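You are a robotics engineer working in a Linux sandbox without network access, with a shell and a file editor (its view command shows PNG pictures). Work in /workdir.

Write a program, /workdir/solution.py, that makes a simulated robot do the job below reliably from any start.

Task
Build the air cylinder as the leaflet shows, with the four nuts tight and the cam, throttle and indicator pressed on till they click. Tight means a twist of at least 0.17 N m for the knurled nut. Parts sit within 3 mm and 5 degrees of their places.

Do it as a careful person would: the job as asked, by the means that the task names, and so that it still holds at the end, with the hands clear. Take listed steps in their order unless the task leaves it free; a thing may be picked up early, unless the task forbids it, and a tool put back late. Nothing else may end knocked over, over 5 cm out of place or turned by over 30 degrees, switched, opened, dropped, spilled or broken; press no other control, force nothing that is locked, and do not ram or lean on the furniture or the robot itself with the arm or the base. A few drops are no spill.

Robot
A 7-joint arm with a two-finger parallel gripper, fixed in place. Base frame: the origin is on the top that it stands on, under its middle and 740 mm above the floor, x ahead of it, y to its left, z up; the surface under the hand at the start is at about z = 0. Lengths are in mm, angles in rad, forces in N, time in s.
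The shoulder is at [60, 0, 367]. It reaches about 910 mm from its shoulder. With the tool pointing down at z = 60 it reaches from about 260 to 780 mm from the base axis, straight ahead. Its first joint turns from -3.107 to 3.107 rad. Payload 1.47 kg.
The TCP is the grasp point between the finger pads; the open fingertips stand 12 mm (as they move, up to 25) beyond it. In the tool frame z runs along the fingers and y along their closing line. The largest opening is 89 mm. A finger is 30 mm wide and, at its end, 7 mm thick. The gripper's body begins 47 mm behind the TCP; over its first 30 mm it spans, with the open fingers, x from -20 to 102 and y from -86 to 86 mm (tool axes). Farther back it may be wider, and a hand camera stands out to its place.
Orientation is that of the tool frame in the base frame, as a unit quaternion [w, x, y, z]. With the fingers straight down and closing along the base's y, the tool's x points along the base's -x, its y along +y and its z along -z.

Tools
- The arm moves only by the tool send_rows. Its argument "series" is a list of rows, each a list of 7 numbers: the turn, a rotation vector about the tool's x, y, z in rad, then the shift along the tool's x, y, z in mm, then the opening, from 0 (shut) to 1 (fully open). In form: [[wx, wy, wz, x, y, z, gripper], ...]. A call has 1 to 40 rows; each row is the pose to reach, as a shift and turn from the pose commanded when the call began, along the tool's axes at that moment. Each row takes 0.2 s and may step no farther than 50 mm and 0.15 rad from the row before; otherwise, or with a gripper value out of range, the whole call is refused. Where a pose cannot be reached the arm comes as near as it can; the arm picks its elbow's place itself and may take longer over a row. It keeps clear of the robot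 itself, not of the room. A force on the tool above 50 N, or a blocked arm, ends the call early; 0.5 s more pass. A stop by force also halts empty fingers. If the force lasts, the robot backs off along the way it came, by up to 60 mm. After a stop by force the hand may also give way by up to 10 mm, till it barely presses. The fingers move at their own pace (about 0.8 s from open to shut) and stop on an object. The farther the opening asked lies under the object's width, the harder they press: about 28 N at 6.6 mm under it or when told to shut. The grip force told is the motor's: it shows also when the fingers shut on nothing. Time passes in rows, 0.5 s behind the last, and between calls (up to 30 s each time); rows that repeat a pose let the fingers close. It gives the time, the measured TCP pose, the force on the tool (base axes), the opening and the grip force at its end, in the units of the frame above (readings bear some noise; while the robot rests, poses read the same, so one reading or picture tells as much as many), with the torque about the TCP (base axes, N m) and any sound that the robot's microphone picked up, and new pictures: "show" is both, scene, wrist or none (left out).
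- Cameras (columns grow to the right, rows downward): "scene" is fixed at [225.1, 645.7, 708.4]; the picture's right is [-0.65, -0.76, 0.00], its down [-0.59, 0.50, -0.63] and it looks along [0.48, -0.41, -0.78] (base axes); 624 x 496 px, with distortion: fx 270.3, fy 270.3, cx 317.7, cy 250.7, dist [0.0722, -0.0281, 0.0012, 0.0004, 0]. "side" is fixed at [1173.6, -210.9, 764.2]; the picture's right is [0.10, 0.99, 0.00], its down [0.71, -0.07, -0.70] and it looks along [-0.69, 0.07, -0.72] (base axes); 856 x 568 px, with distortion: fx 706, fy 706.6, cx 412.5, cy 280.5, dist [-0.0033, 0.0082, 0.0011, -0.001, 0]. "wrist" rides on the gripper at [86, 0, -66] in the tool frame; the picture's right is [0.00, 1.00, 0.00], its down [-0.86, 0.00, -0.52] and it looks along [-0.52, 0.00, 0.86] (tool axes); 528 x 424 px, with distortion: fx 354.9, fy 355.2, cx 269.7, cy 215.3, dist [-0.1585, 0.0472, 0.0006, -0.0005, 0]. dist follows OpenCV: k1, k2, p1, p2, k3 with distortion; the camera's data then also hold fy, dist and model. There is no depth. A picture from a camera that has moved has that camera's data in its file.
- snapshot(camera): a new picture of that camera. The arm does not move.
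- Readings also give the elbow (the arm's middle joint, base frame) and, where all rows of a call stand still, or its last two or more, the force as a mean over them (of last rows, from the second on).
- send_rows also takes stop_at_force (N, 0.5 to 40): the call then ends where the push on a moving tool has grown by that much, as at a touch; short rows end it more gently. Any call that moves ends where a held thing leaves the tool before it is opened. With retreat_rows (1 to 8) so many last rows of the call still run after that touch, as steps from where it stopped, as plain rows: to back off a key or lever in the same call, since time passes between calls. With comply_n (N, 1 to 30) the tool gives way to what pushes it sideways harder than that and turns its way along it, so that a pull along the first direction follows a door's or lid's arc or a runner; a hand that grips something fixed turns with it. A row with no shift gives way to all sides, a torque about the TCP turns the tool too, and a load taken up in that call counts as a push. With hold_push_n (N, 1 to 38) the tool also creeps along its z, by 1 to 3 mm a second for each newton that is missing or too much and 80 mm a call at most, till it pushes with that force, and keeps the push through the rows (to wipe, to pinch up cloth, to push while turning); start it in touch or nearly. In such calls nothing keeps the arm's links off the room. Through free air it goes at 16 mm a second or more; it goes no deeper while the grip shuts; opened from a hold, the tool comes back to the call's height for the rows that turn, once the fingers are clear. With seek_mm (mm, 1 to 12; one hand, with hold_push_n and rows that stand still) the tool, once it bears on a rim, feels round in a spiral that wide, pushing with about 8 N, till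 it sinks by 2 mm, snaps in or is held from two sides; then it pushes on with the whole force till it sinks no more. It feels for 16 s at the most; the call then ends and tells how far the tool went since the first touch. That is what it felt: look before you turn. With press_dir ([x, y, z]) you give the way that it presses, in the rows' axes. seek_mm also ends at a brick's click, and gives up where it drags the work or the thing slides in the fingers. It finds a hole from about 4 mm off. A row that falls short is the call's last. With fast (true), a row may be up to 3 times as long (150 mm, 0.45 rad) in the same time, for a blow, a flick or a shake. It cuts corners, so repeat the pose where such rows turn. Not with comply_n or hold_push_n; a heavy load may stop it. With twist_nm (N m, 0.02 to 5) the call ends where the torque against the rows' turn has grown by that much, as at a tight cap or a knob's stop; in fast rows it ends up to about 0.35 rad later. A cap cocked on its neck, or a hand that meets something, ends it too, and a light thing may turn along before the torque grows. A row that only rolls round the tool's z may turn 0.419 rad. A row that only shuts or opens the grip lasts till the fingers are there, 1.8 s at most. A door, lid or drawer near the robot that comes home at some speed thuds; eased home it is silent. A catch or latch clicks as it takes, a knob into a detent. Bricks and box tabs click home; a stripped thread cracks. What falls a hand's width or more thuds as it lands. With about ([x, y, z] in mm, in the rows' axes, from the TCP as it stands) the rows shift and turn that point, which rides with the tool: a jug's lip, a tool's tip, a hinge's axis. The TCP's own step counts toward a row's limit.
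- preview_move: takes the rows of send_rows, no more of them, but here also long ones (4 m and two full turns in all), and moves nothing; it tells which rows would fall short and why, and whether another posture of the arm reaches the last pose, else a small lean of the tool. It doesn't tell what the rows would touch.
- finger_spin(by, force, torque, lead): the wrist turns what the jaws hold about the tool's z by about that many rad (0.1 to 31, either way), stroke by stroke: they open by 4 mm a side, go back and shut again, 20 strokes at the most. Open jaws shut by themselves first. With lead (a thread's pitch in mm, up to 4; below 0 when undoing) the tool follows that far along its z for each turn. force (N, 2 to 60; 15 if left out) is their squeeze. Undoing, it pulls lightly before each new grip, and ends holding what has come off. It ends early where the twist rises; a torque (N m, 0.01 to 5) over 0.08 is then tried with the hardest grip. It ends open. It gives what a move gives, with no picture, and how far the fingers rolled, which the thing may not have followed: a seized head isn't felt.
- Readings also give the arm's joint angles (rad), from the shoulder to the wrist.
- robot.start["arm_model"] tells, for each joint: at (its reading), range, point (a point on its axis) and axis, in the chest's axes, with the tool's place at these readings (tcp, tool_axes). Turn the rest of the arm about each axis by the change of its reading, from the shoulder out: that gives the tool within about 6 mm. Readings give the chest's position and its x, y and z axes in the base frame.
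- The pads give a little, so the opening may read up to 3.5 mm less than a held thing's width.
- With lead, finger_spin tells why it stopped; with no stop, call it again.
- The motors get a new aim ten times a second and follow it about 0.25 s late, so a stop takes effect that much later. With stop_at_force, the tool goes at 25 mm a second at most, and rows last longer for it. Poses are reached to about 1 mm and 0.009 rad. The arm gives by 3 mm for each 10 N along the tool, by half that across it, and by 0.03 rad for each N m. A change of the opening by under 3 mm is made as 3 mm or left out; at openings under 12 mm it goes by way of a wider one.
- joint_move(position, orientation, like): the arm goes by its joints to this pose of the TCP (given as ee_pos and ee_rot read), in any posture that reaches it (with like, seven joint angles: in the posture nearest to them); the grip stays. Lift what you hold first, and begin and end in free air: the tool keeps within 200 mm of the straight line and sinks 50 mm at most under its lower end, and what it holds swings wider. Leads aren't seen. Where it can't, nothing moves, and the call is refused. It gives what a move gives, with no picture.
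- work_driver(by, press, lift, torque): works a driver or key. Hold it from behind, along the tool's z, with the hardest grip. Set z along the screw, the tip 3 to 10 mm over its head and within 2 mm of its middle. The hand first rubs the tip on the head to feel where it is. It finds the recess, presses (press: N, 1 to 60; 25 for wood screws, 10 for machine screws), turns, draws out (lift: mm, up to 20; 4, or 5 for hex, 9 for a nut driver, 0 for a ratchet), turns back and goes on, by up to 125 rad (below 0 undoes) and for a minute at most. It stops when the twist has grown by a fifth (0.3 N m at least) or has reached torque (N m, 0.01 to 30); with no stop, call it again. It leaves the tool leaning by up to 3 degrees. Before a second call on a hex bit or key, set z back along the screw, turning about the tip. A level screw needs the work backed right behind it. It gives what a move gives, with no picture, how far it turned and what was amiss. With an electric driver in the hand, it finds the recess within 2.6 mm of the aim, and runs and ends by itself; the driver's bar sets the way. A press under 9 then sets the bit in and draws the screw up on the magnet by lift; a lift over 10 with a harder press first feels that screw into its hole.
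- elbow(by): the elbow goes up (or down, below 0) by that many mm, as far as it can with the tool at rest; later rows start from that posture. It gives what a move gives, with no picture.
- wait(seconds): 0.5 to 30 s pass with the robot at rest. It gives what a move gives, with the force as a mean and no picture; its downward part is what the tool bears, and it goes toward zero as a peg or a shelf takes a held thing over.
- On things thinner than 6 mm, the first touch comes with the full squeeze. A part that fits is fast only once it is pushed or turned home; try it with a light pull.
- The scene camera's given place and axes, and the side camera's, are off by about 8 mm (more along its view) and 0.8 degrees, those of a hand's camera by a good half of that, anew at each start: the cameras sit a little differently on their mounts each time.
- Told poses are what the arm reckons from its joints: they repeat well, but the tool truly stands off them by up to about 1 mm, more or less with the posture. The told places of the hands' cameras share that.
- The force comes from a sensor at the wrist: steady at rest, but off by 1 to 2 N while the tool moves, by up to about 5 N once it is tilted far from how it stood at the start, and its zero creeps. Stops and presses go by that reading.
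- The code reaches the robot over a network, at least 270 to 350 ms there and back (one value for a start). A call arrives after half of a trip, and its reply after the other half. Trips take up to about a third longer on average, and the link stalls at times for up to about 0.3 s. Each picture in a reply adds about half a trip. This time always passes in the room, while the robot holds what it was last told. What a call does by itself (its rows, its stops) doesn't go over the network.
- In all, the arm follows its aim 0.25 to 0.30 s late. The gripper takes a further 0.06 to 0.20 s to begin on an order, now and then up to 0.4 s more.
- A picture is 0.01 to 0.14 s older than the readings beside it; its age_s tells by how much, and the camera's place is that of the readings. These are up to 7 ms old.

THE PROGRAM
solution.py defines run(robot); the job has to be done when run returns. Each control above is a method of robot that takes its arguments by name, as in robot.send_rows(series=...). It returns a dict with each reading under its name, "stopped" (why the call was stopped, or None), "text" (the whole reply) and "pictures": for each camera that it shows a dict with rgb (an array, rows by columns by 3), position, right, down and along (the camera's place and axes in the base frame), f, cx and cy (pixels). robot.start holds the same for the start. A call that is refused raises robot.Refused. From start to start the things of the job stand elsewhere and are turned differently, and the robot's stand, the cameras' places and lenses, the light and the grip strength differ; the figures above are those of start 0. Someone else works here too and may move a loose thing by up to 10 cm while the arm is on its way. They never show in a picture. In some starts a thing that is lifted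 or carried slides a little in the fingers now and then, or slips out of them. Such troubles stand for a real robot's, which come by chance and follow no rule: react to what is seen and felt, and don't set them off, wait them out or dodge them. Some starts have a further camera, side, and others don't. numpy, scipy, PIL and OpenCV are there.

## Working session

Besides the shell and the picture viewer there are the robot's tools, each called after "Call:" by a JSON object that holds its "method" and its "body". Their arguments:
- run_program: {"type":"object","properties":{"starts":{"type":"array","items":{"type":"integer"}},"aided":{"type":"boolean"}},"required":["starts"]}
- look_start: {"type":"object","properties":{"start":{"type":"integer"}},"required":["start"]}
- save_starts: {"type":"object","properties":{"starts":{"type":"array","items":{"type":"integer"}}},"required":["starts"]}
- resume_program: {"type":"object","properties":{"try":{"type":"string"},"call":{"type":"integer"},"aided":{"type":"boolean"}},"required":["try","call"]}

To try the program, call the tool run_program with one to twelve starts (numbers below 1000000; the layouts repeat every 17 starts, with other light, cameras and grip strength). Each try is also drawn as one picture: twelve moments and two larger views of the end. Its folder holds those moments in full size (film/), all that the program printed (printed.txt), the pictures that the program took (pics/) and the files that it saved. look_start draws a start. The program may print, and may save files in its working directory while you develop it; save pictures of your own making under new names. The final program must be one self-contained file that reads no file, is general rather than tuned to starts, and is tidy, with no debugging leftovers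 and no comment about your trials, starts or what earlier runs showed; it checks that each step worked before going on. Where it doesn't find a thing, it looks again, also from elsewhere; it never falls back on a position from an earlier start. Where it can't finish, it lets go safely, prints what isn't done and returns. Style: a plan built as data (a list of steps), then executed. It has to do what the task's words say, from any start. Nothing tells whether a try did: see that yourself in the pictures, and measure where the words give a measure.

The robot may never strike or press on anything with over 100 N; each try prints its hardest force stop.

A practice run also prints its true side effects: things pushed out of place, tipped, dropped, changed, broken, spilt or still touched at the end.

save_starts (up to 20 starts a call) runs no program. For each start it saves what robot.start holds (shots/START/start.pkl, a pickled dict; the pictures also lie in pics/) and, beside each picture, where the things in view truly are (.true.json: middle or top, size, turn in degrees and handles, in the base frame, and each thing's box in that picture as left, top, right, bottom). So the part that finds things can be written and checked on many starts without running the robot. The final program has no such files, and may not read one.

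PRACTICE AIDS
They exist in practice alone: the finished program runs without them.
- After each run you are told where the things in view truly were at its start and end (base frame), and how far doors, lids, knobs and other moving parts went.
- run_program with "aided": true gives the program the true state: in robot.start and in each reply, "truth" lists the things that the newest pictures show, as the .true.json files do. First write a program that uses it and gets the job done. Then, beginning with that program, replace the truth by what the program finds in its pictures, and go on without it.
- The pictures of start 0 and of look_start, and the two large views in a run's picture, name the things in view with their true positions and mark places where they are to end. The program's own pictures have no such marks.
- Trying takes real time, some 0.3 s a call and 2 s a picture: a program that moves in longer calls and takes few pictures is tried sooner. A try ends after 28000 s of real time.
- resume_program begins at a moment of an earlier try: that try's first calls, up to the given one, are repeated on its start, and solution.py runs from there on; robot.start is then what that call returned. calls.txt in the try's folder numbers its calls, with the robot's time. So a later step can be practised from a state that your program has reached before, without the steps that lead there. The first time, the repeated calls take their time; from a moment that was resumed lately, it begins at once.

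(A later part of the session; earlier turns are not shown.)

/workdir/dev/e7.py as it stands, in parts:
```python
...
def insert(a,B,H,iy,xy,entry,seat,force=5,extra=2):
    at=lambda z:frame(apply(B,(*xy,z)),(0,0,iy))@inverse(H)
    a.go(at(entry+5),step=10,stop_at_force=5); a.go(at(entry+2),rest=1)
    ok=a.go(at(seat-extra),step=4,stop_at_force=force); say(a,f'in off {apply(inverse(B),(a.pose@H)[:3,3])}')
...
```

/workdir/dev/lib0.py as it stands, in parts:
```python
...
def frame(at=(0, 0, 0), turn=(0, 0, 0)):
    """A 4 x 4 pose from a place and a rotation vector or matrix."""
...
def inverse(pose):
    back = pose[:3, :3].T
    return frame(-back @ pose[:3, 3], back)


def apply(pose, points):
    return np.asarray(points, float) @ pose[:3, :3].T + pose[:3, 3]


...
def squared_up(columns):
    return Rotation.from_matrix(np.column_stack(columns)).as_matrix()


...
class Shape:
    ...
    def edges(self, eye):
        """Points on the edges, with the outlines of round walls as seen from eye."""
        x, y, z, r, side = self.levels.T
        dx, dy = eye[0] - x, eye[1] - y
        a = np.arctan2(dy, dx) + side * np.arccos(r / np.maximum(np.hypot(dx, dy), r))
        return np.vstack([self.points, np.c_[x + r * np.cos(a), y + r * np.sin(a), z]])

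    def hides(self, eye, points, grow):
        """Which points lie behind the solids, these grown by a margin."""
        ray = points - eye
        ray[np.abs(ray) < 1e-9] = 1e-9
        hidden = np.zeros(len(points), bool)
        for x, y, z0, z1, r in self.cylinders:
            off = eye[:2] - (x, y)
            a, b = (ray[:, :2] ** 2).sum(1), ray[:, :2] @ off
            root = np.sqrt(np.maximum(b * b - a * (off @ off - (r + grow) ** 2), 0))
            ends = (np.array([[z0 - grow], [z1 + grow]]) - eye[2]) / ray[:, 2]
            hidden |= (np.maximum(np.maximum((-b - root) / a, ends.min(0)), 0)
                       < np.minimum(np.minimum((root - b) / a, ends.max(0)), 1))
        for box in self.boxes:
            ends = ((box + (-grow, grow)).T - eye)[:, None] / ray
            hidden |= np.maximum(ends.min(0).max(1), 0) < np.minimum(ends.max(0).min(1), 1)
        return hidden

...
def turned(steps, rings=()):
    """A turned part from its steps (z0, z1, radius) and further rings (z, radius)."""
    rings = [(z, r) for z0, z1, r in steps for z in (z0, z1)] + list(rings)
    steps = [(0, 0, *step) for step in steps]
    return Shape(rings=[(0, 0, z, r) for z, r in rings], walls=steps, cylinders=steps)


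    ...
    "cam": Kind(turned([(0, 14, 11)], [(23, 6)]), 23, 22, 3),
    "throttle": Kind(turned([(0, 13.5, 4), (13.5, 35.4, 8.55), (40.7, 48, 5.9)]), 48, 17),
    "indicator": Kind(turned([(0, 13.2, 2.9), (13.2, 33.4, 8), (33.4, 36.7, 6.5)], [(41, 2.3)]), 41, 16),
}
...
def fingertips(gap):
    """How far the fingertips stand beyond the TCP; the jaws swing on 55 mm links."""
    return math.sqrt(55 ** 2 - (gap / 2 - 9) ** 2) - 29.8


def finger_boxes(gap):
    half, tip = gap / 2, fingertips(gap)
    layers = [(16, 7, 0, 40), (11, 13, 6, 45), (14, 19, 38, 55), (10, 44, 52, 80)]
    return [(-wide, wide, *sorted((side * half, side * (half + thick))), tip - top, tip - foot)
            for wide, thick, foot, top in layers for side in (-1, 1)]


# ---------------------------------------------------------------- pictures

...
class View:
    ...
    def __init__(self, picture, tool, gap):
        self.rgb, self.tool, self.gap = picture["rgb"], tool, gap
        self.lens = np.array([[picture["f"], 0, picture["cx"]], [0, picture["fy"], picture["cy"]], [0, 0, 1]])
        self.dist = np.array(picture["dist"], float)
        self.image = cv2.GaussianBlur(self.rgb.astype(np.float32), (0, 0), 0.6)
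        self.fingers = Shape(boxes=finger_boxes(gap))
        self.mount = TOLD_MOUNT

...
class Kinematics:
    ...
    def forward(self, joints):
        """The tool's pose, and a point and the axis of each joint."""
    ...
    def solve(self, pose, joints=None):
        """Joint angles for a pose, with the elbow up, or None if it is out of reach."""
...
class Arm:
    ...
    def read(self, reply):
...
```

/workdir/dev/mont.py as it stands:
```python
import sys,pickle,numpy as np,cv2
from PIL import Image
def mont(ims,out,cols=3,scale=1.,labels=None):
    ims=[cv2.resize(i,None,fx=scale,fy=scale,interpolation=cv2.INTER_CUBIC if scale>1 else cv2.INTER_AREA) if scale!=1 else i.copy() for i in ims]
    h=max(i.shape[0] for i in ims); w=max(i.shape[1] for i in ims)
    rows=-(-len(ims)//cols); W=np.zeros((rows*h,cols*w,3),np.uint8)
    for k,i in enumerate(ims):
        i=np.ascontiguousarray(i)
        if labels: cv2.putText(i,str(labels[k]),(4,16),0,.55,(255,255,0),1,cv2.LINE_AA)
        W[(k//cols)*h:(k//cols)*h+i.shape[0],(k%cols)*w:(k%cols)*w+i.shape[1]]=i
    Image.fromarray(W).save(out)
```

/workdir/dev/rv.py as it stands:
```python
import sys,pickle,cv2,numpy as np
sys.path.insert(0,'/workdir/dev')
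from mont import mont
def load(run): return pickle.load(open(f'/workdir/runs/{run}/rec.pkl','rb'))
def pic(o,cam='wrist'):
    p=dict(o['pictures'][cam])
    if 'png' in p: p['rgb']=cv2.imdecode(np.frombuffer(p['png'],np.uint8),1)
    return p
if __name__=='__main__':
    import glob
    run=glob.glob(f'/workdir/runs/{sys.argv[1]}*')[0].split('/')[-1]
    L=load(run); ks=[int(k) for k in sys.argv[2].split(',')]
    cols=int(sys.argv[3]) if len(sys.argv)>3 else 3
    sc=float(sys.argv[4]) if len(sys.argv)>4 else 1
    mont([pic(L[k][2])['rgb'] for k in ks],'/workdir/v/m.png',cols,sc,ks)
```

```bash
cd /workdir; head -50 runs/015_start30/printed.txt | cut -c1-200
```

```text
t: 465.1
ee_pos: [421.3, -336.7, 149.9]
ee_rot: [0.0, 0.942, 0.336, 0.0]
force: [0.5, 1.6, 0.6]
moment: [-0.09, 0.07, -0.01]
finger_gap: 21.7
grasp_force: 27.1
joint angles: [-1.063, 0.37, 0.316, 2.143, -0.185, 0.653, -1.302]
elbow: [148.0, -125.1, 621.9]
joints allow a turn about the tool's z of: [5.236, -2.269]
chest position: [0.1, -0.1, 367.1]
chest axes: [[1.0, 0.0, 0.0], [0.0, 1.0, 0.0], [0.0, 0.0, 1.0]]
stopped in row 5: the torque grew by the amount asked; the commanded pose is now the measured one
(np.float64(0.006), 21.7, [2.5, 1.9, 0.4]) [([420.0, -338.0, 123.0], -70.0, [114.0, 131.0])]
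0 (np.float64(0.038), 22.0, [-2.6, 0.0, 1.1]) [([420.0, -338.0, 123.0], -75.0, [114.0, 131.0])]
1 (np.float64(0.02), 22.0, [-0.4, 0.9, 0.7]) [([420.0, -338.0, 123.0], -81.0, [114.0, 131.0])]
2 (np.float64(0.012), 22.0, [-0.2, 0.8, 0.9]) [([420.0, -338.0, 123.0], -86.0, [114.0, 131.0])]
3 (np.float64(0.025), 22.0, [-0.3, 1.1, 0.8]) [([420.0, -338.0, 123.0], -92.0, [114.0, 131.0])]
4 (np.float64(0.008), 22.0, [-0.8, 1.1, 1.5]) [([420.0, -338.0, 123.0], -98.0, [114.0, 131.0])]
5 (np.float64(0.015), 22.0, [-0.8, 1.5, 1.0]) [([420.0, -338.0, 123.0], -103.0, [114.0, 131.0])]
6 (np.float64(0.017), 22.0, [-0.8, 1.1, 0.8]) [([420.0, -338.0, 123.0], -108.0, [114.0, 131.0])]
7 (np.float64(0.025), 22.0, [-0.3, 0.9, 1.1]) [([420.0, -338.0, 123.0], -114.0, [114.0, 131.0])]
8 (np.float64(0.025), 22.0, [-0.6, 0.8, 0.8]) [([420.0, -338.0, 123.0], -119.0, [114.0, 131.0])]
9 (np.float64(-0.008), 22.0, [-0.3, 1.2, 1.6]) [([420.0, -338.0, 123.0], -124.0, [114.0, 131.0])]
10 (np.float64(0.02), 21.7, [-0.4, 1.1, 0.9]) [([420.0, -338.0, 123.0], -129.0, [114.0, 131.0])]
11 (np.float64(0.01), 21.7, [0.2, 0.6, 0.9]) [([420.0, -338.0, 123.0], -135.0, [114.0, 131.0])]
12 (np.float64(0.002), 21.7, [-1.6, 0.4, 0.9]) [([420.0, -338.0, 123.0], -135.0, [114.0, 131.0])]
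13 (np.float64(0.018), 21.1, [0.3, 0.7, 0.4]) [([420.0, -338.0, 123.0], -139.0, [114.0, 131.0])]
14 (np.float64(0.018), 21.1, [0.1, 0.6, 0.4]) [([420.0, -338.0, 123.0], -144.0, [114.0, 131.0])]
15 (np.float64(0.023), 21.1, [-0.1, 1.0, 0.8]) [([420.0, -338.0, 123.0], -150.0, [114.0, 131.0])]
16 (np.float64(0.028), 21.1, [0.3, 0.6, 0.3]) [([420.0, -338.0, 123.0], -156.0, [114.0, 131.0])]
17 (np.float64(0.015), 21.1, [0.0, 0.7, 0.5]) [([420.0, -338.0, 123.0], -161.0, [114.0, 131.0])]
18 (np.float64(0.032), 21.1, [0.5, 0.7, 0.6]) [([420.0, -338.0, 123.0], -167.0, [114.0, 131.0])]
19 (np.float64(0.01), 21.1, [0.5, 0.7, 0.6]) [([420.0, -338.0, 123.0], -172.0, [114.0, 131.0])]
20 (np.float64(0.02), 21.1, [0.2, 0.9, 0.8]) [([420.0, -338.0, 123.0], -178.0, [114.0, 131.0])]
21 (np.float64(0.042), 21.1, [0.0, 0.4, 0.7]) [([420.0, -338.0, 123.0], 177.0, [114.0, 131.0])]
22 (np.float64(0.058), 21.1, [-0.2, 0.6, 0.9]) [([420.0, -338.0, 123.0], 172.0, [114.0, 131.0])]
23 (np.float64(0.053), 21.1, [-0.4, 1.1, 1.3]) [([420.0, -338.0, 123.0], 166.0, [114.0, 131.0])]
24 (np.float64(0.045), 21.1, [-0.3, 0.1, 0.5]) [([420.0, -338.0, 123.0], 161.0, [114.0, 131.0])]
25 (np.float64(0.06), 21.1, [-0.1, 0.6, 0.6]) [([420.0, -338.0, 123.0], 155.0, [114.0, 131.0])]
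26 (np.float64(0.057), 21.1, [1.8, -1.9, 0.5]) [([420.0, -338.0, 123.0], 150.0, [114.0, 131.0])]
27 (np.float64(0.058), 21.1, [-0.5, 0.6, 1.7]) [([420.0, -338.0, 123.0], 145.0, [114.0, 131.0])]
28 (np.float64(0.062), 21.1, [-3.4, 0.0, 1.2]) [([420.0, -338.0, 123.0], 139.0, [114.0, 131.0])]
29 (np.float64(0.082), 21.7, [-2.4, -1.2, 0.7]) [([420.0, -338.0, 123.0], 133.0, [114.0, 131.0])]
[([420.0, -338.0, 123.0], 133.0, [114.0, 131.0])]
t: 677.6
ee_pos: [420.9, -337.3, 149.6]
ee_rot: [0.002, 0.934, 0.358, -0.001]
force: [0.2, 0.6, 0.6]
mean force: [0.1, 0.68, 0.58]
```

```bash
cd /workdir; cat dev/e3.py | head -40; ls runs/005_start2/pics | head -40; python - <<'E'
import pickle,sys
sys.path.insert(0,'dev')
from rv import *
L=load('014_start18')
for k,(n,kw,o) in enumerate(L):
    if isinstance(o,dict) and 'heard' in o['text']: print(k,o.keys(),o.get('heard'),[l for l in o['text'].split('\n') if 'heard' in l])
for r in ('014_start35','014_start47','014_start52','014_start30','013_start1'):
  for k,(n,kw,o) in enumerate(load(r)):
    if isinstance(o,dict) and 'heard' in o['text']: print(r,k,repr(o.get('heard')),[l for l in o['text'].split('\n') if 'heard' in l])
print(L[0][2].keys())
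E
```

```text
def run(robot):
    np.set_printoptions(precision=2,suppress=True,linewidth=200)
    a = Arm(robot)
    a.move([a.p[0], a.p[1], 420])
    print('q',a.q)
    # yaw by rows only
    y0=math.atan2(a.R[1,0],a.R[0,0])
    print(a.o['text'])
    sg=-1 if a.q[6]<0 else 1
    a.move([420,0,450])
    for k in range(1,5):
        a.move([420,0,450],down(y0+sg*k*math.pi/4)); print('q',a.q,a.o['elbow'],a.o['t'])
    a.move(a.p,hold=10); print('q',a.q,a.o['elbow'],a.o['t'])
    for y in(-2.5,-1.5,-.5,.5,1.5,2.5,0):
        a.move([420,0,480],down(y) if abs(wrap(y-math.atan2(a.R[1,0],a.R[0,0])))<3 else down(y),turn=.14); a.snap(f'pan{y}'); print('q',a.q,a.o['t'])
    sc=robot.start['pictures']['scene']['position']
    a.move([420,0,450],down(1.57,-1.0)); a.snap('scenecam')
    a.move([420,0,450],down(0,-.9)); a.snap('post')
    a.move([400,0,300],down(0,0)); a.snap('stand')
    a.move([400,150,300],down(0.4,0)); a.snap('stand')
    a.move([450,-150,260],down(0,0),hold=2)
    # dead reckoning
    cp,cR=a.p.copy(),a.R.copy()
    R0=np.array([[0,1,0],[-.8557,0,-.5175],[-.5175,0,.8557]]).T
    def rel(d,n=1,hold=0,tag=''):
        nonlocal cp
        d=np.array(d,float)
        ser=[[0,0,0,*map(float,cR.T@d*k/n),1.] for k in list(range(1,n+1))+[n]*hold]
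        o=a.take(robot.send_rows(series=ser,show='wrist')); cp=cp+d; c=o['pictures']['wrist']
        Rt=np.column_stack([c['right'],c['down'],c['along']])@R0.T
        a.log.append(dict(tag='rel',cam='wrist',pic=c,p=a.p.copy(),R=a.R.copy(),q=a.q.copy(),gap=o['finger_gap'],cp=cp.copy()))
        print(d,n,hold,'ee',a.p-cp,'cam',c['position']-Rt@CAM_P-cp,'rot',1e3*logR(a.R@cR.T),1e3*logR(Rt@cR.T),'F',o['force'],o['t'])
    for d,n,h in[((0,0,0),1,0),((0,0,0),1,0),((0,0,0),1,3),((.3,0,0),1,0),((.3,0,0),1,0),((.3,0,0),1,0),((-.3,0,0),1,0),((-.3,0,0),1,0),((0,.3,0),1,0),((0,.3,0),1,0),((0,-.3,0),1,0),((0,-.3,0),1,0),((0,0,-5),1,0),((0,0,-5),1,0),((0,0,-30),2,0),((0,0,0),1,0),((0,0,-30),6,0),((0,0,0),1,0),((0,0,70),2,0),((0,0,0),1,0),((40,0,0),1,0),((0,0,0),1,0),((-40,0,0),1,2),((0,0,0),1,0),((0,40,0),1,2),((0,0,0),1,0),((0,-40,0),4,2),((0,0,0),1,0)]:
        rel(d,n,h)
    # touch the table
    a.move([470,120,260],down(0)); a.move([470,120,40])
    for g in (1,.85,.53,.25,.12,0):
        a.move([470,120,35],down(0),grip=g,hold=5); f0=a.o['force']
        a.move([470,120,0],step=2,stop_at_force=3); print(g,a.o['finger_gap'],a.p,a.o['force'],f0,a.o['stopped'],a.o['t'])
        o=a.take(robot.wait(seconds=.5)); print('   ',a.p,o['force'])
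000_scene.json
000_scene.png
000_side.json
000_side.png
000_wrist.json
000_wrist.png
012_wrist.json
012_wrist.png
014_wrist.json
014_wrist.png
017_wrist.json
017_wrist.png
019_wrist.json
019_wrist.png
022_wrist.json
022_wrist.png
024_wrist.json
024_wrist.png
027_wrist.json
027_wrist.png
029_wrist.json
029_wrist.png
032_wrist.json
032_wrist.png
034_wrist.json
034_wrist.png
036_wrist.json
036_wrist.png
039_wrist.json
039_wrist.png
040_wrist.json
040_wrist.png
042_wrist.json
042_wrist.png
043_wrist.json
043_wrist.png
044_wrist.json
044_wrist.png
045_wrist.json
045_wrist.png
014_start47 410 'snap' ['heard: snap']
013_start1 55 'thud' ['heard: thud']
dict_keys(['stopped', 'text', 't', 'ee_pos', 'ee_rot', 'force', 'moment', 'finger_gap', 'grasp_force', 'joint angles', 'elbow', 'chest position', 'chest axes', 'truth', 'pictures', 'arm_model'])
```

```bash
cd /workdir; python - <<'E'
import sys,cv2
sys.path.insert(0,'dev')
from mont import mont
ks=[12,14,17,19,22,24,27,29,32]
mont([cv2.imread(f'runs/005_start2/pics/{k:03d}_wrist.png')[...,::-1] for k in ks],'v/m.png',3,1,ks)
E
```

```text
(no output)
```

View /workdir/v/m.png

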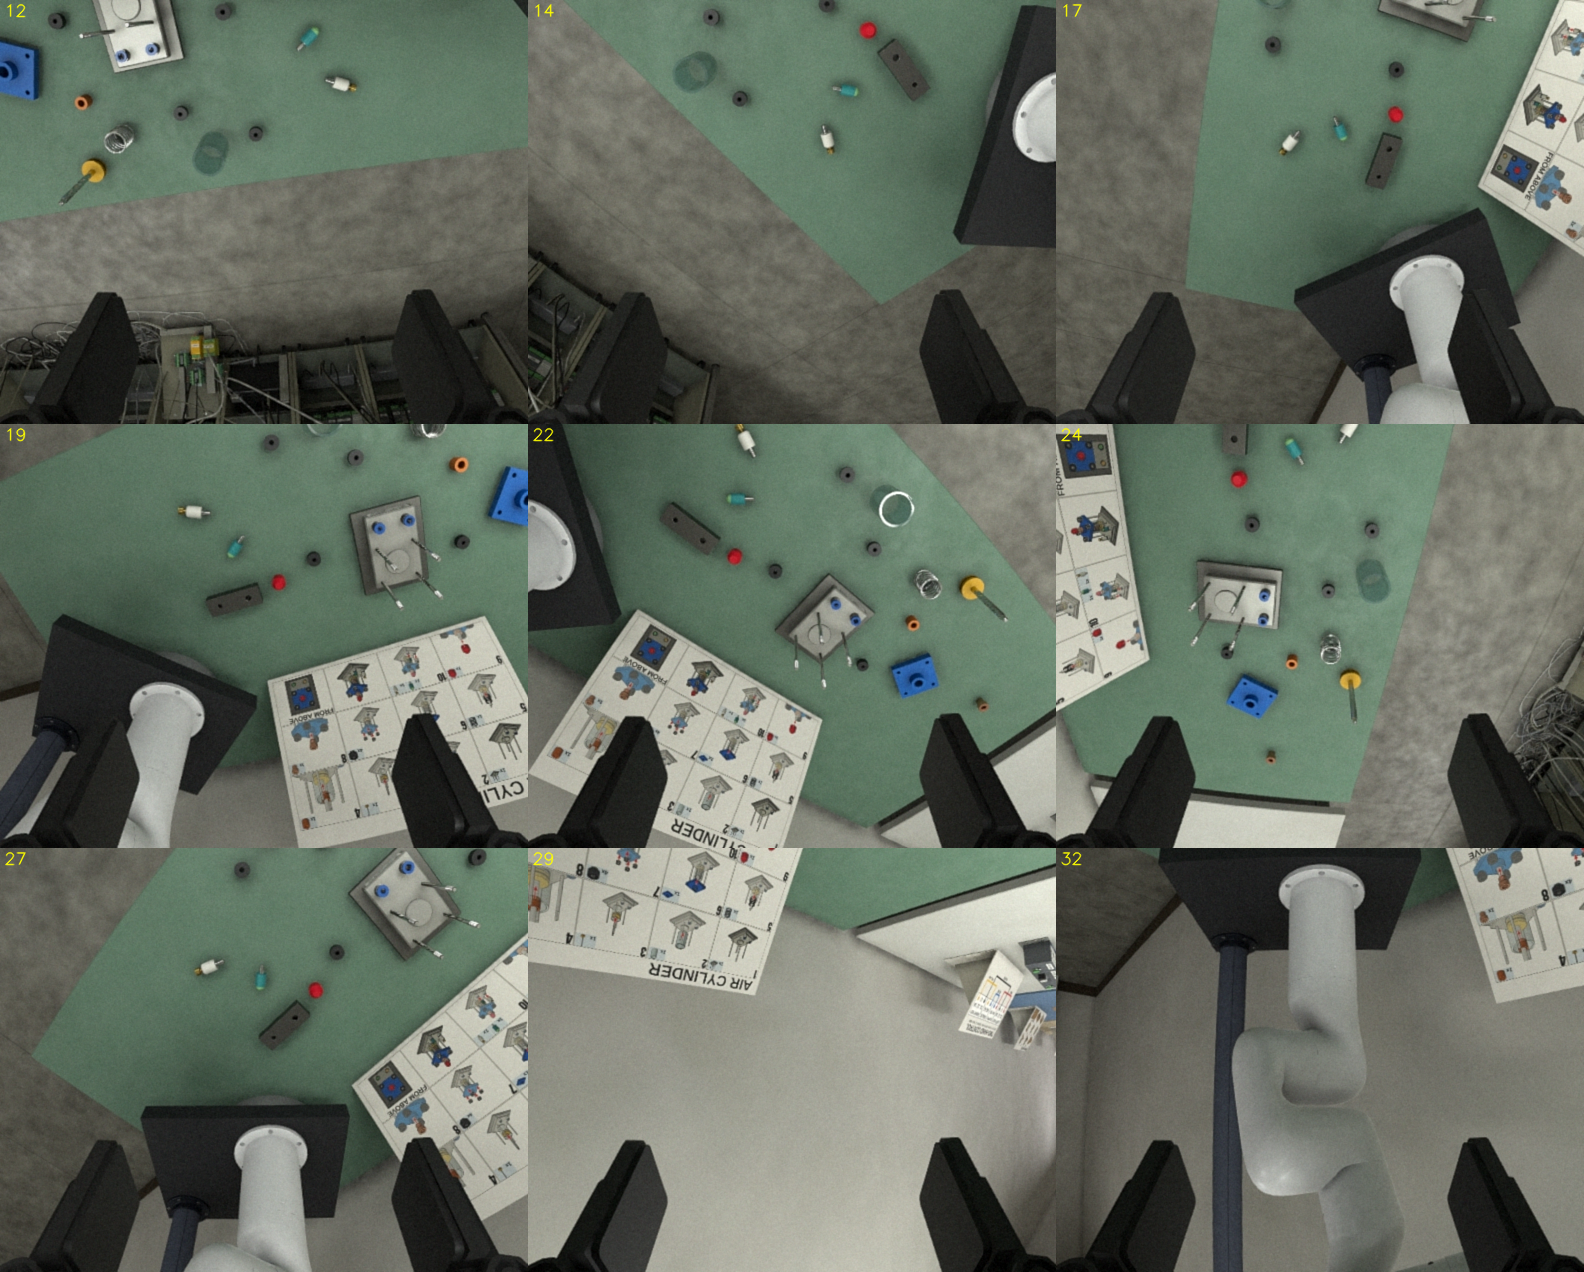

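```bash
cd /workdir; python - <<'E'
import pickle,numpy as np,sys
sys.path.insert(0,'dev')
from lib0 import *
np.set_printoptions(precision=2,suppress=True,linewidth=200)
d=pickle.load(open('shots/3/start.pkl','rb'))
K=Kinematics(d); print(K.limits)
T,P,A=K.forward(np.array([0,0.3,0,1.7,0,1.14,0.])); print(T);print(P);print(A)
E
grep -h "held\|inhand\|LOST\|DROP\|MOVED" runs/014_start47/printed.txt | cut -c1-150 | head -50; grep -h "piston" runs/013_start1/printed.txt | cut -c1-400 | tail -3
```

```text
[[-3.05  3.05]
 [-2.02  2.06]
 [-3.05  3.05]
 [-0.05  3.16]
 [-3.05  3.05]
 [-1.66  3.11]
 [-3.05  3.05]]
[[  1.    -0.     0.   616.75]
 [ -0.    -1.     0.     0.13]
 [  0.    -0.    -1.   312.68]
 [  0.     0.     0.     1.  ]]
[[ 60.     0.   367.  ]
 [ 60.     0.   367.  ]
 [146.62   0.04 646.89]
 [196.72  -0.01 631.42]
 [540.46  -0.04 559.33]
 [540.46  -0.04 559.33]
 [616.54   0.04 462.48]]
[[ 0.    0.    1.  ]
 [-0.    1.    0.  ]
 [ 0.3  -0.    0.96]
 [-0.    1.   -0.  ]
 [ 0.91  0.   -0.42]
 [-0.    1.    0.  ]
 [ 0.    0.   -1.  ]]
inhand [-0.2  -0.46 71.1 ]
  [31] held [-0.16 -0.44 -0.37 -0.1   0.15  0.  ] 0.5114819117954799 140
  [33] held [-0.46 -0.4  -1.06  0.   -0.11  0.  ] 0.4999229431152344 140
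inhand [ -0.86  -0.39 116.95]
  [51] held [ 0.1  -0.45 -0.67  0.4   0.22 -0.  ] 0.7152104595907374 153
  [53] held [-0.4  -0.47 -0.57  0.35 -0.16  0.  ] 0.7057120129953023 153
inhand [ 0.38  0.8  32.55]
  [71] held [-0.69 -0.44 -0.49  0.1   0.7  -0.  ] 0.7336427940512603 53
  [73] held [-0.77 -0.4  -0.63  0.01  0.89 -0.  ] 0.7087995421211675 53
inhand [-0.79  0.4  50.23]
  [91] held [-1.08 -0.46 -1.6   0.01 -0.77  0.  ] 0.5609408411486395 116
  [93] held [-0.07 -0.24 -0.06 -0.05 -0.3  -0.  ] 0.5318162935274141 111
inhand [-0.17  0.71 25.67]
  [111] held [-0.44 -0.45 -0.35  0.19  0.03 -0.09] 0.6654892950098914 233
  [113] held [-0.39 -0.42 -0.4   0.16  0.04 -0.14] 0.7123346287805123 233
inhand [ 0.31 -0.39 32.78]
  [131] held [-0.67 -0.37 -1.14 -0.01 -0.56 -0.  ] 0.6620264053344727 52
  [133] held [-1.06 -0.42 -1.54 -0.01 -0.28 -0.  ] 0.6645788516638413 53
inhand [ 0.03  0.84 31.94]
  [201] held [-1.17 -0.47 -1.49  0.01  0.44 -0.  ] 0.7006607775418263 53
  [203] held [-1.53 -0.49 -1.88 -0.1   0.61  0.  ] 0.69472129256637 54
inhand [-0.02 -0.15 32.7 ]
  [258] held [-1.13 -0.42 -1.24 -0.12 -0.41 -0.  ] 0.7344073914645011 57
  [260] held [-1.49 -0.46 -1.59 -0.18 -0.4  -0.  ] 0.7068374116541976 59
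inhand [ 0.12  0.2  32.67]
  [315] held [-1.15 -0.46 -1.34  0.04 -0.08  0.  ] 0.6672569421621469 52
  [317] held [-1.56 -0.54 -1.76  0.12 -0.11 -0.  ] 0.6511107704856179 55
inhand [-0.18  0.28 38.97]
  [372] held [-1.29 -0.44 -0.96  0.14  1.14 -0.  ] 0.6517535400390625 75
  [374] held [-1.55 -0.31 -1.22 -0.03  0.93  0.  ] 0.6554558817545573 75
inhand [ 0.79  0.45 28.27]
  [393] held [-0.68 -0.41 -0.69  0.15  1.   -0.  ] 0.5101235488365436 58
  [395] held [-0.8  -0.45 -0.82  0.03  0.89 -0.  ] 0.5568417048050185 59
piston seen Fit(x=array([-1.18, -0.3 , -0.  ]), match=0.7560419690009602, count=179)
piston low Fit(x=array([-0.15, -0.09, -0.  ]), match=0.7571515401204427, count=180)
[{'name': 'piston', 'centre': [549.0, 152.0, 12.0], 'size': [39.0, 39.0, 128.0], 'yaw': 135.0, 'tilt': 98, 'foot_top_z': [-23.0, 48.0]}]
```

```bash
cd /workdir; python - <<'E'
import pickle,numpy as np,sys
sys.path.insert(0,'dev')
from lib0 import *
from mont import mont
def boxes(gap):
    return finger_boxes(gap)+[(-20,20,-55,55,-77,-47),(-40,40,-55,55,-160,-70),(-57,-30,-25,25,-125,-78),(66,103,-46,46,-90,-47),(30,100,-25,25,-160,-85),(-45,45,-45,45,-290,-160)]
ims=[]
for s in range(17):
    d=pickle.load(open(f'shots/{s}/start.pkl','rb')); p=d['pictures']['side']
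    w,x,y,z=d['ee_rot']; T=frame(d['ee_pos'],Rotation.from_quat([x,y,z,w]).as_matrix())
    C=frame(p['position'],squared_up([p['right'],p['down'],p['along']])); Kk=np.array([[p['f'],0,p['cx']],[0,p['fy'],p['cy']],[0,0,1]])
    pr=lambda X:cv2.projectPoints(apply(inverse(C)@T,X),np.zeros(3),np.zeros(3),Kk,np.array(p['dist'],float))[0][:,0]
    c=pr([(20,0,-90)])[0]
    if not(100<c[0]<756 and 60<c[1]<500): continue
    im=cv2.resize(p['rgb'],None,fx=2,fy=2,interpolation=cv2.INTER_CUBIC); im=(255*(im/255.)**.6).astype(np.uint8)
    for b in boxes(88.9)[8:]:
        X=np.array([(x,y,z) for x in b[:2] for y in b[2:4] for z in b[4:]],float); u=(pr(X)*2).astype(int)
        for i in range(8):
            for j in (1,2,4):
                if not i&j: cv2.line(im,tuple(u[i]),tuple(u[i|j]),(255,0,0),1)
    im=cv2.copyMakeBorder(im,300,300,300,300,cv2.BORDER_CONSTANT); x,y=(c*2).astype(int)+300
    ims.append(im[y-250:y+250,x-200:x+200]); print(s)
mont(ims[:8],'v/m.png',4)
E
```

```text
4
6
7
11
13
16
```

View /workdir/v/m.png

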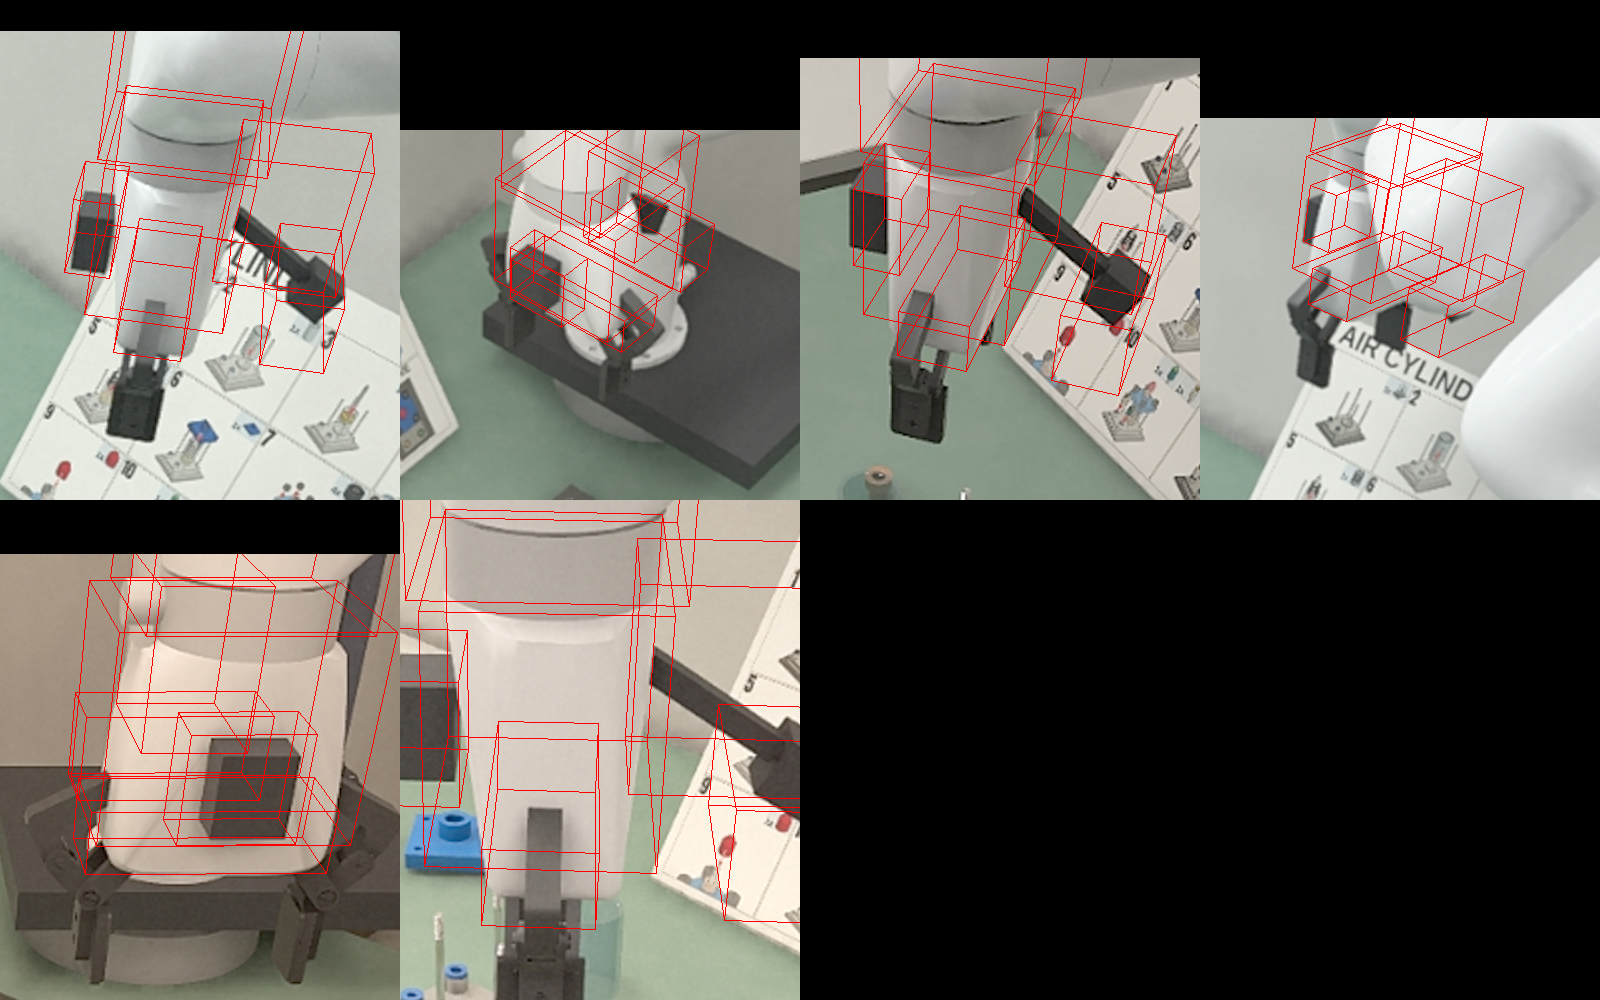

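```bash
cd /workdir; mkdir -p src; cat > src/p1_geom.py <<'E'
"""Builds the air cylinder of the leaflet, guided by the wrist camera and the force sensor.

Lengths are in mm, angles in rad, forces in N and twists in N m. A pose is a 4 x 4 matrix in the
robot's base frame. A part's own frame has its origin in the middle of its foot and z along its axis.
"""
import functools
import itertools
import math
from dataclasses import dataclass

import cv2
import numpy as np
from scipy.optimize import least_squares
from scipy.spatial.transform import Rotation

# ---------------------------------------------------------------- poses

UP = np.array([0.0, 0.0, 1.0])
QUARTER = math.pi / 2


def unit(v):
    v = np.asarray(v, float)
    return v / np.linalg.norm(v)


def wrap(angle):
    return (angle + math.pi) % math.tau - math.pi


def heading(v):
    return math.atan2(v[1], v[0])


def toward(angle):
    return np.array([math.cos(angle), math.sin(angle), 0.0])


def apart(a, b):
    """The level distance between two points."""
    return math.hypot(a[0] - b[0], a[1] - b[1])


def frame(at=(0, 0, 0), turn=(0, 0, 0)):
    """A pose from a place and a rotation vector or matrix."""
    pose = np.eye(4)
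    turn = np.array(turn, float)
    pose[:3, :3] = turn if turn.ndim == 2 else cv2.Rodrigues(turn)[0]
    pose[:3, 3] = at
    return pose


def twist(x):
    return frame(x[:3], x[3:6])


def planar(x, y, yaw=0.0, z=0.0):
    return frame((x, y, z), (0, 0, yaw))


def inverse(pose):
    back = pose[:3, :3].T
    return frame(-back @ pose[:3, 3], back)


def apply(pose, points):
    return np.asarray(points, float) @ pose[:3, :3].T + pose[:3, 3]


def rotvec(pose):
    return Rotation.from_matrix(pose[:3, :3]).as_rotvec()


def squared_up(columns):
    return Rotation.from_matrix(np.column_stack(columns)).as_matrix()


def shifted(pose, by):
    return frame(by) @ pose


def raised(pose, by):
    return shifted(pose, UP * by)


def blend(a, b, share):
    step = inverse(a) @ b
    return a @ frame(step[:3, 3] * share, rotvec(step) * share)


def tilt_of(pose):
    return math.acos(np.clip(pose[2, 2], -1, 1))


def hand_pose(at, yaw, pitch=0.0):
    """Fingers down, camera side towards yaw; a positive pitch raises the camera side."""
    x = toward(yaw) * math.cos(pitch) + UP * math.sin(pitch)
    z = toward(yaw) * math.sin(pitch) - UP * math.cos(pitch)
    return frame(at, np.column_stack([x, np.cross(z, x), z]))


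def yaw_and_pitch(pose):
    yaw = heading(pose[:3, 1]) + QUARTER
    return wrap(yaw), math.atan2(pose[:3, 2] @ toward(yaw), -pose[2, 2])


E
cat > src/p2_shape.py <<'E'
# ---------------------------------------------------------------- shapes

def circle(x, y, z, r, count):
    a = np.linspace(0, math.tau, count, endpoint=False)
    return np.c_[x + r * np.cos(a), y + r * np.sin(a), z + 0 * a]


class Shape:
    """The edges of a thing that show in pictures, and the solids that it is made of."""

    def __init__(self, rings=(), walls=(), lines=(), cylinders=(), boxes=()):
        self.cylinders = np.reshape(cylinders, (-1, 5)).astype(float)  # x, y, z0, z1, r
        self.boxes = np.reshape(boxes, (-1, 3, 2)).astype(float)       # low and high of x, y, z
        self.hulls = [np.vstack([circle(x, y, z, r, 16) for z in (z0, z1)]) for x, y, z0, z1, r in self.cylinders]
        self.hulls += [np.array(list(itertools.product(*box))) for box in self.boxes]
        self.corners = np.vstack(self.hulls)
        points, tangents = [np.zeros((0, 3))], [np.zeros((0, 3))]
        for x, y, z, r in rings:
            points.append(circle(x, y, z, r, int(10 + 2 * r)))
            tangents.append(np.cross(UP, points[-1] - (x, y, z)) / r)
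        for a, b in np.array(lines, float):
            count = int(3 + min(np.linalg.norm(b - a) / 5, 25))
            points.append(np.linspace(a, b, count + 2)[1:-1])
            tangents.append(np.tile(unit(b - a), (count, 1)))
        levels = [(x, y, z, r, side) for x, y, z0, z1, r in walls for side in (-1, 1)
                  for z in np.linspace(z0, z1, int(5 + (z1 - z0) / 6))[1:-1]]
        self.levels = np.reshape(levels, (-1, 5))
        self.points = np.vstack(points)
        self.tangents = np.vstack(tangents + [np.tile(UP, (len(levels), 1))])

    def edges(self, eye):
        """Points on the edges, with the outlines of round walls as seen from eye."""
        x, y, z, r, side = self.levels.T
        dx, dy = eye[0] - x, eye[1] - y
        a = np.arctan2(dy, dx) + side * np.arccos(r / np.maximum(np.hypot(dx, dy), r))
        return np.vstack([self.points, np.c_[x + r * np.cos(a), y + r * np.sin(a), z]])

    def hides(self, eye, points, grow):
        """Which points lie behind the solids, these grown by a margin."""
        ray = points - eye
        ray[np.abs(ray) < 1e-9] = 1e-9
        hidden = np.zeros(len(points), bool)
        for x, y, z0, z1, r in self.cylinders:
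            off = eye[:2] - (x, y)
            a, b = (ray[:, :2] ** 2).sum(1), ray[:, :2] @ off
            root = np.sqrt(np.maximum(b * b - a * (off @ off - (r + grow) ** 2), 0))
            ends = (np.array([[z0 - grow], [z1 + grow]]) - eye[2]) / ray[:, 2]
            hidden |= (np.maximum(np.maximum((-b - root) / a, ends.min(0)), 0)
                       < np.minimum(np.minimum((root - b) / a, ends.max(0)), 1))
        for box in self.boxes:
            ends = ((box + (-grow, grow)).T - eye)[:, None] / ray
            hidden |= np.maximum(ends.min(0).max(1), 0) < np.minimum(ends.max(0).min(1), 1)
        return hidden


def rectangle(x0, x1, y0, y1, z):
    corners = [(x0, y0, z), (x1, y0, z), (x1, y1, z), (x0, y1, z)]
    return list(zip(corners, corners[1:] + corners[:1]))


def turned(steps, rings=()):
    """A turned part from its steps (z0, z1, radius) and further rings (z, radius)."""
    rings = [(z, r) for z0, z1, r in steps for z in (z0, z1)] + list(rings)
    steps = [(0, 0, *step) for step in steps]
    return Shape(rings=[(0, 0, z, r) for z, r in rings], walls=steps, cylinders=steps)


# In the frame of the cylinder's base, z is the cylinder's axis and the ports lie towards -y.
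AXIS = (0, 0)
RODS = [(-28, 28), (28, -28), (28, 28), (-28, -28)]
THROTTLE_PORT, INDICATOR_PORT = (-22, -62), (22, -62)
PORTS = [THROTTLE_PORT, INDICATOR_PORT]
BLOCK_TOP, PORT_TOP, ROD_TOP = 29, 46, 126

BASE = Shape(
    rings=[(*port, PORT_TOP, 8) for port in PORTS] + [(*rod, ROD_TOP, 2.2) for rod in RODS]
    + [(*THROTTLE_PORT, PORT_TOP, 4.8), (*INDICATOR_PORT, PORT_TOP, 3.8), (*AXIS, 32.6, 19.3)],
    walls=[(*rod, BLOCK_TOP, 113, 2.7) for rod in RODS] + [(*port, BLOCK_TOP, 41, 8.5) for port in PORTS],
    lines=rectangle(-54.5, 54.5, -84.5, 54.5, 7.6) + rectangle(-38, 38, -78, 38, 27.8),
    cylinders=[(*rod, BLOCK_TOP, ROD_TOP, 2.8) for rod in RODS]
    + [(*port, BLOCK_TOP, PORT_TOP, 8) for port in PORTS] + [(*AXIS, BLOCK_TOP, 32.6, 19.3)],
    boxes=[(-54.5, 54.5, -84.5, 54.5, 0, 7.6), (-38, 38, -78, 38, 7.6, 27.8)])

CAP = Shape(
    rings=[(*AXIS, 35, 14), (*AXIS, 35, 8.3), (*AXIS, 19, 14)] + [(*rod, 19, 3.65) for rod in RODS],
    walls=[(*AXIS, 19, 35, 14)],
    lines=rectangle(-38, 38, -38, 38, 5) + rectangle(-38, 38, -38, 38, 19),
    cylinders=[(*AXIS, 19, 35, 14), (*AXIS, 0, 5, 19.5)], boxes=[(-38, 38, -38, 38, 5, 19)])

HOLDER = Shape(lines=rectangle(-45, 45, -16, 16, 18) + rectangle(-45, 45, -16, 16, 0),
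               boxes=[(-45, 45, -16, 16, 0, 18)])

# The leaflet stands on its x axis and leans back along y; the wall is behind it.
LEAFLET = Shape(boxes=[(-212, 212, 15 * k, 195, 0, 30 * (k + 1)) for k in range(9)] + [(-1200, 1200, 195, 900, 0, 900)])

STAND = Shape(boxes=[(-135, 135, -140, 220, 0, 100)], cylinders=[(60, 0, 100, 370, 65)])


@dataclass(frozen=True)
class Grip:
    station: float          # the place on the part's axis that comes between the pads
    width: float
    square: bool = False    # the pads lie on flats


@dataclass(frozen=True)
class Kind:
    shape: Shape
    height: float
    tilts: tuple = (0,)     # the tilts of its axis at which it can rest, in degrees
    grips: tuple = ()
    tips: float = None      # where the fingertips are when it is set in place from straight above

    def resting(self, at, yaw, tilt):
        """Its pose when it rests on the level of at, with its middle above at and leaning towards yaw."""
        pose = planar(0, 0, yaw) @ frame(turn=(0, tilt, 0))
        x, y, _ = apply(pose, UP * self.height / 2)
        return shifted(pose, np.subtract(at, (x, y, apply(pose, self.shape.corners)[:, 2].min())))


KINDS = {
    "base": Kind(BASE, ROD_TOP),
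    "holder": Kind(HOLDER, 18),
    "barrel": Kind(turned([(0, 70, 23.5)], [(70, 20)]), 70, (0, 90), (Grip(40, 47), Grip(55, 47)), 48),
    "piston": Kind(turned([(0, 16, 19.5), (16, 118, 5), (118, 126.7, 3.4)]), 128, (0, 98.3),
                   (Grip(50, 10), Grip(75, 10), Grip(105, 10)), 92),
    "sleeve": Kind(turned([(0, 20, 10)], [(20, 5.7)]), 20, (0, 90), (Grip(11, 20),), 7),
    "spring": Kind(turned([(1, 42, 17.6)], [(42, 15.6)]), 43, (0, 90), (Grip(24, 36),), 26),
    "cap": Kind(CAP, 35, (0, 90, 180), (Grip(14, 76, True), Grip(31, 28)), 8),
    "nut": Kind(turned([(0, 5.2, 6.3), (5.2, 17, 10.9)], [(17, 3.5)]), 17, (0, 47, 90, 180), (Grip(11, 22),), 7),
    "bush": Kind(turned([(0, 14, 7.85), (14, 24, 11)], [(24, 5.5)]), 24, (0, 77, 90, 180), (Grip(19, 22),), 14),
    "cam": Kind(turned([(0, 14, 11), (14, 23, 6)]), 23, (0, 90, 180), (Grip(9, 22),), 3),
    "throttle": Kind(turned([(0, 13.5, 4), (13.5, 35.4, 8.55), (40.7, 48, 5.9)]), 48, (90,), (Grip(28, 17),)),
    "indicator": Kind(turned([(0, 13.2, 2.9), (13.2, 33.4, 8), (33.4, 36.7, 6.5)], [(41, 2.3)]), 41, (90,),
                      (Grip(27, 16),)),
}

MAX_GAP = 88.9


def fingertips(gap):
    """How far the fingertips stand beyond the TCP; the jaws swing on 55 mm links."""
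    return math.sqrt(55 ** 2 - (gap / 2 - 9) ** 2) - 29.8


def finger_boxes(gap, tip):
    layers = [(16, 7, 0, 40), (11, 13, 6, 45), (14, 19, 38, 55), (10, 44, 52, 80)]
    return [(-wide, wide, *sorted((side * gap / 2, side * (gap / 2 + thick))), tip - top, tip - foot)
            for wide, thick, foot, top in layers for side in (-1, 1)]


@functools.cache
def hand_points(gap, shut_to=None):
    """Points on the hand and its camera; with shut_to the fingers are as long as they get in shutting."""
    boxes = finger_boxes(gap, fingertips(gap if shut_to is None else shut_to)) + [
        (-22, 22, -55, 55, -77, -47), (-31, 31, -55, 55, -120, -77), (-41, 41, -50, 50, -160, -120),
        (-57, -30, -22, 22, -128, -78), (68, 117, -28, 28, -110, -55), (35, 80, -10, 10, -138, -95),
        (-46, 46, -46, 46, -295, -160)]
    points = []
    for box in np.reshape(boxes, (-1, 3, 2)).astype(float):
        grid = np.array(list(itertools.product(*(np.linspace(a, b, int((b - a) / 8) + 2) for a, b in box))))
        points.append(grid[np.isin(grid[:, 0], box[0]) | (grid[:, 2] == box[2, 1])])
    return np.vstack(points)


E
python - <<'E'
s=open('/workdir/dev/c2_shape.py').read()
s=s[s.index('# ---------------------------------------------------------------- pictures'):]
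s=s.replace("finger_boxes(gap))","finger_boxes(gap, fingertips(gap)))")
open('/workdir/src/p3_view.py','w').write(s.rstrip()+'\n\n\n')
E
python - <<'E'
# how does the real arm's posture follow, compared with my IK continuation?
import sys; sys.path.insert(0,'/workdir/dev')
from lib0 import *
from rv import load
np.set_printoptions(precision=2,suppress=True,linewidth=200)
def pose(o):
    w,x,y,z=o['ee_rot']; return frame(o['ee_pos'],Rotation.from_quat([x,y,z,w]).as_matrix())
for run in('014_start47','014_start35'):
    L=load(run); K=Kinematics(L[0][2]); prev=L[0][2]
    for k,(n,kw,o) in enumerate(L[1:],1):
        if not isinstance(o,dict) or 'joint angles' not in o: continue
        if n=='send_rows' and not o['stopped']:
            P=pose(prev); q=np.array(prev['joint angles']); q0=q
            for r in kw['series']:
                if q is not None: q=K.solve(P@frame(r[3:6],r[:3]),q)
            real=np.array(o['joint angles'])
            if np.abs(real-q0).max()>1 and (k<30 or k>395 or k%9==0): print(k,'pitch %.2f'%yaw_and_pitch(pose(o))[1],'from',q0,'real',real,'mine',q)
        prev=o
E
```

```text
2 pitch 0.00 from [-1.85 -0.85  1.07  2.04  0.72  1.6   2.19] real [-0.85 -0.63  0.65  2.27  0.37  1.41 -0.36] mine [-1.11 -0.78  0.79  2.25  0.52  1.5  -0.52]
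4 pitch 0.40 from [-0.55 -0.53  0.43  2.28  0.22  1.36 -0.21] real [-0.9   0.01  0.2   2.63  0.09  0.11 -0.11] mine [-1.11 -0.    0.41  2.64  0.08  0.11 -0.09]
8 pitch 0.00 from [-0.9   0.    0.2   2.63  0.09  0.11 -0.11] real [-0.93  0.15  0.16  2.25 -0.04  0.74  2.05] mine [-0.95  0.16  0.19  2.25 -0.04  0.74  2.04]
12 pitch -0.25 from [-0.92  0.15  0.16  2.25 -0.04  0.73  2.05] real [-1.12  0.5   0.33  1.75 -0.02  1.13  0.59] mine [-0.99  0.48  0.19  1.75  0.05  1.13  0.54]
20 pitch -0.00 from [-1.    0.52  0.51  1.76 -0.41  1.17 -0.35] real [-1.51  0.23  0.87  2.25 -0.26  0.76 -1.88] mine [-1.2   0.17  0.56  2.26 -0.13  0.74 -1.98]
24 pitch -0.00 from [-1.55  0.    0.91  2.15 -0.01  0.99 -2.06] real [-1.04  0.44  0.67  1.68 -0.29  1.13  0.19] mine [-1.18  0.5   0.85  1.67 -0.41  1.16  0.27]
144 pitch 0.00 from [-1.71  0.67  1.16  2.19 -0.86  0.85 -2.  ] real [-0.86  0.3   0.26  2.24 -0.13  0.61  2.7 ] mine None
153 pitch 0.00 from [-1.71  0.67  1.15  2.19 -0.85  0.85 -2.01] real [-0.88  0.3   0.28  2.24 -0.14  0.61  2.7 ] mine None
162 pitch -0.00 from [-1.69  0.65  1.13  2.19 -0.83  0.84 -2.02] real [-1.29  0.38  0.69  2.23 -0.39  0.66  0.23] mine [-1.59  0.53  1.    2.21 -0.68  0.75  0.42]
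419 pitch 1.04 from [-1.15  0.17  0.48  2.15 -0.11  0.84  0.52] real [ 0.44 -0.95 -1.36  3.02 -3.01  0.25  1.88] mine None
420 pitch 1.04 from [ 0.44 -0.95 -1.36  3.02 -3.01  0.25  1.88] real [ 0.45 -1.58 -2.48  2.9  -3.06  0.42  0.69] mine None
2 pitch -0.00 from [ 1.33 -0.36  0.11  2.19  0.04  1.31 -1.71] real [ 0.23 -0.48 -0.18  2.28 -0.09  1.34  0.09] mine [-0.05 -0.47  0.04  2.28  0.02  1.33 -0.02]
4 pitch 0.40 from [ 0.23 -0.48 -0.18  2.28 -0.09  1.34  0.09] real [ 0.57  0.17  0.09  2.4  -0.11  0.17  0.12] mine [ 0.81  0.17 -0.13  2.41  0.05  0.16 -0.01]
8 pitch 0.00 from [ 0.56  0.17  0.09  2.4  -0.12  0.16  0.12] real [ 0.89  0.35 -0.29  2.    0.13  0.81  1.99] mine [ 0.59  0.33  0.02  2.   -0.01  0.81  2.08]
12 pitch -0.26 from [ 0.89  0.34 -0.29  2.    0.13  0.81  1.99] real [0.54 0.69 0.   1.41 0.15 1.26 0.54] mine [ 0.71  0.69 -0.24  1.42  0.3   1.27  0.45]
20 pitch -0.00 from [ 0.64  0.7   0.2   1.39 -0.26  1.28 -0.44] real [ 0.26  0.37  0.48  2.   -0.23  0.82 -1.86] mine [ 0.48  0.35  0.25  1.99 -0.11  0.82 -1.95]
24 pitch -0.00 from [ 0.23  0.24  0.53  1.89 -0.14  1.05 -1.92] real [ 0.29  0.85  0.02  0.9  -0.02  1.4   0.01] mine [ 0.1   0.88  0.43  0.9  -0.33  1.42  0.13]
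144 pitch 0.00 from [ 0.1   0.54  0.51  1.94 -0.38  0.76 -2.35] real [ 1.    0.53 -0.47  1.93  0.34  0.75  2.37] mine [ 0.28  0.5   0.3   1.94 -0.22  0.73  2.75]
153 pitch 0.00 from [ 0.11  0.53  0.49  1.94 -0.36  0.75 -2.35] real [ 0.99  0.53 -0.46  1.93  0.33  0.76  2.37] mine [ 0.3   0.49  0.28  1.95 -0.2   0.73  2.74]
162 pitch -0.00 from [ 0.1   0.54  0.5   1.93 -0.36  0.76 -2.35] real [ 0.51  0.48  0.07  1.94 -0.04  0.72 -0.12] mine [ 0.19  0.52  0.4   1.94 -0.29  0.74  0.04]
387 pitch -0.00 from [ 0.11 -0.81  0.14  2.8   0.11  1.15 -0.1 ] real [ 0.02  0.06  0.18  3.01 -0.2   0.07  0.14] mine [ 0.08  0.06  0.14  3.01 -0.12  0.07  0.08]
397 pitch -0.00 from [-0.05 -0.65  0.37  2.97  0.3   0.81 -0.23] real [ 0.07  0.41  0.61  1.96 -0.3   0.86  0.72] mine [ 0.25  0.37  0.42  1.97 -0.2   0.84  0.64]
419 pitch 1.05 from [ 0.06  0.36  0.62  1.95 -0.27  0.9   0.68] real [ 0.12 -0.14  0.28  2.76  1.72  0.92 -2.52] mine [-0.17 -0.16  0.56  2.76  1.73  0.97 -2.53]
430 pitch -0.53 from [ 0.81  0.   -0.35  2.71  1.84  0.88 -2.66] real [ 1.2   0.77 -0.38  1.37 -0.12  1.41 -0.79] mine [ 1.18  0.76 -0.36  1.38 -0.14  1.4  -0.78]
453 pitch 1.05 from [ 1.18  0.79 -0.35  1.24 -0.13  1.52 -0.78] real [ 0.81  0.14 -0.38  2.41  0.95  1.41 -2.63] mine [ 0.78  0.14 -0.35  2.41  0.95  1.4  -2.63]
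464 pitch -0.53 from [ 0.84  0.21 -0.36  2.44  1.02  1.35 -2.69] real [ 1.18  0.93 -0.5   1.14 -0.01  1.48 -0.9 ] mine [ 1.12  0.89 -0.38  1.16 -0.1   1.47 -0.85]
```

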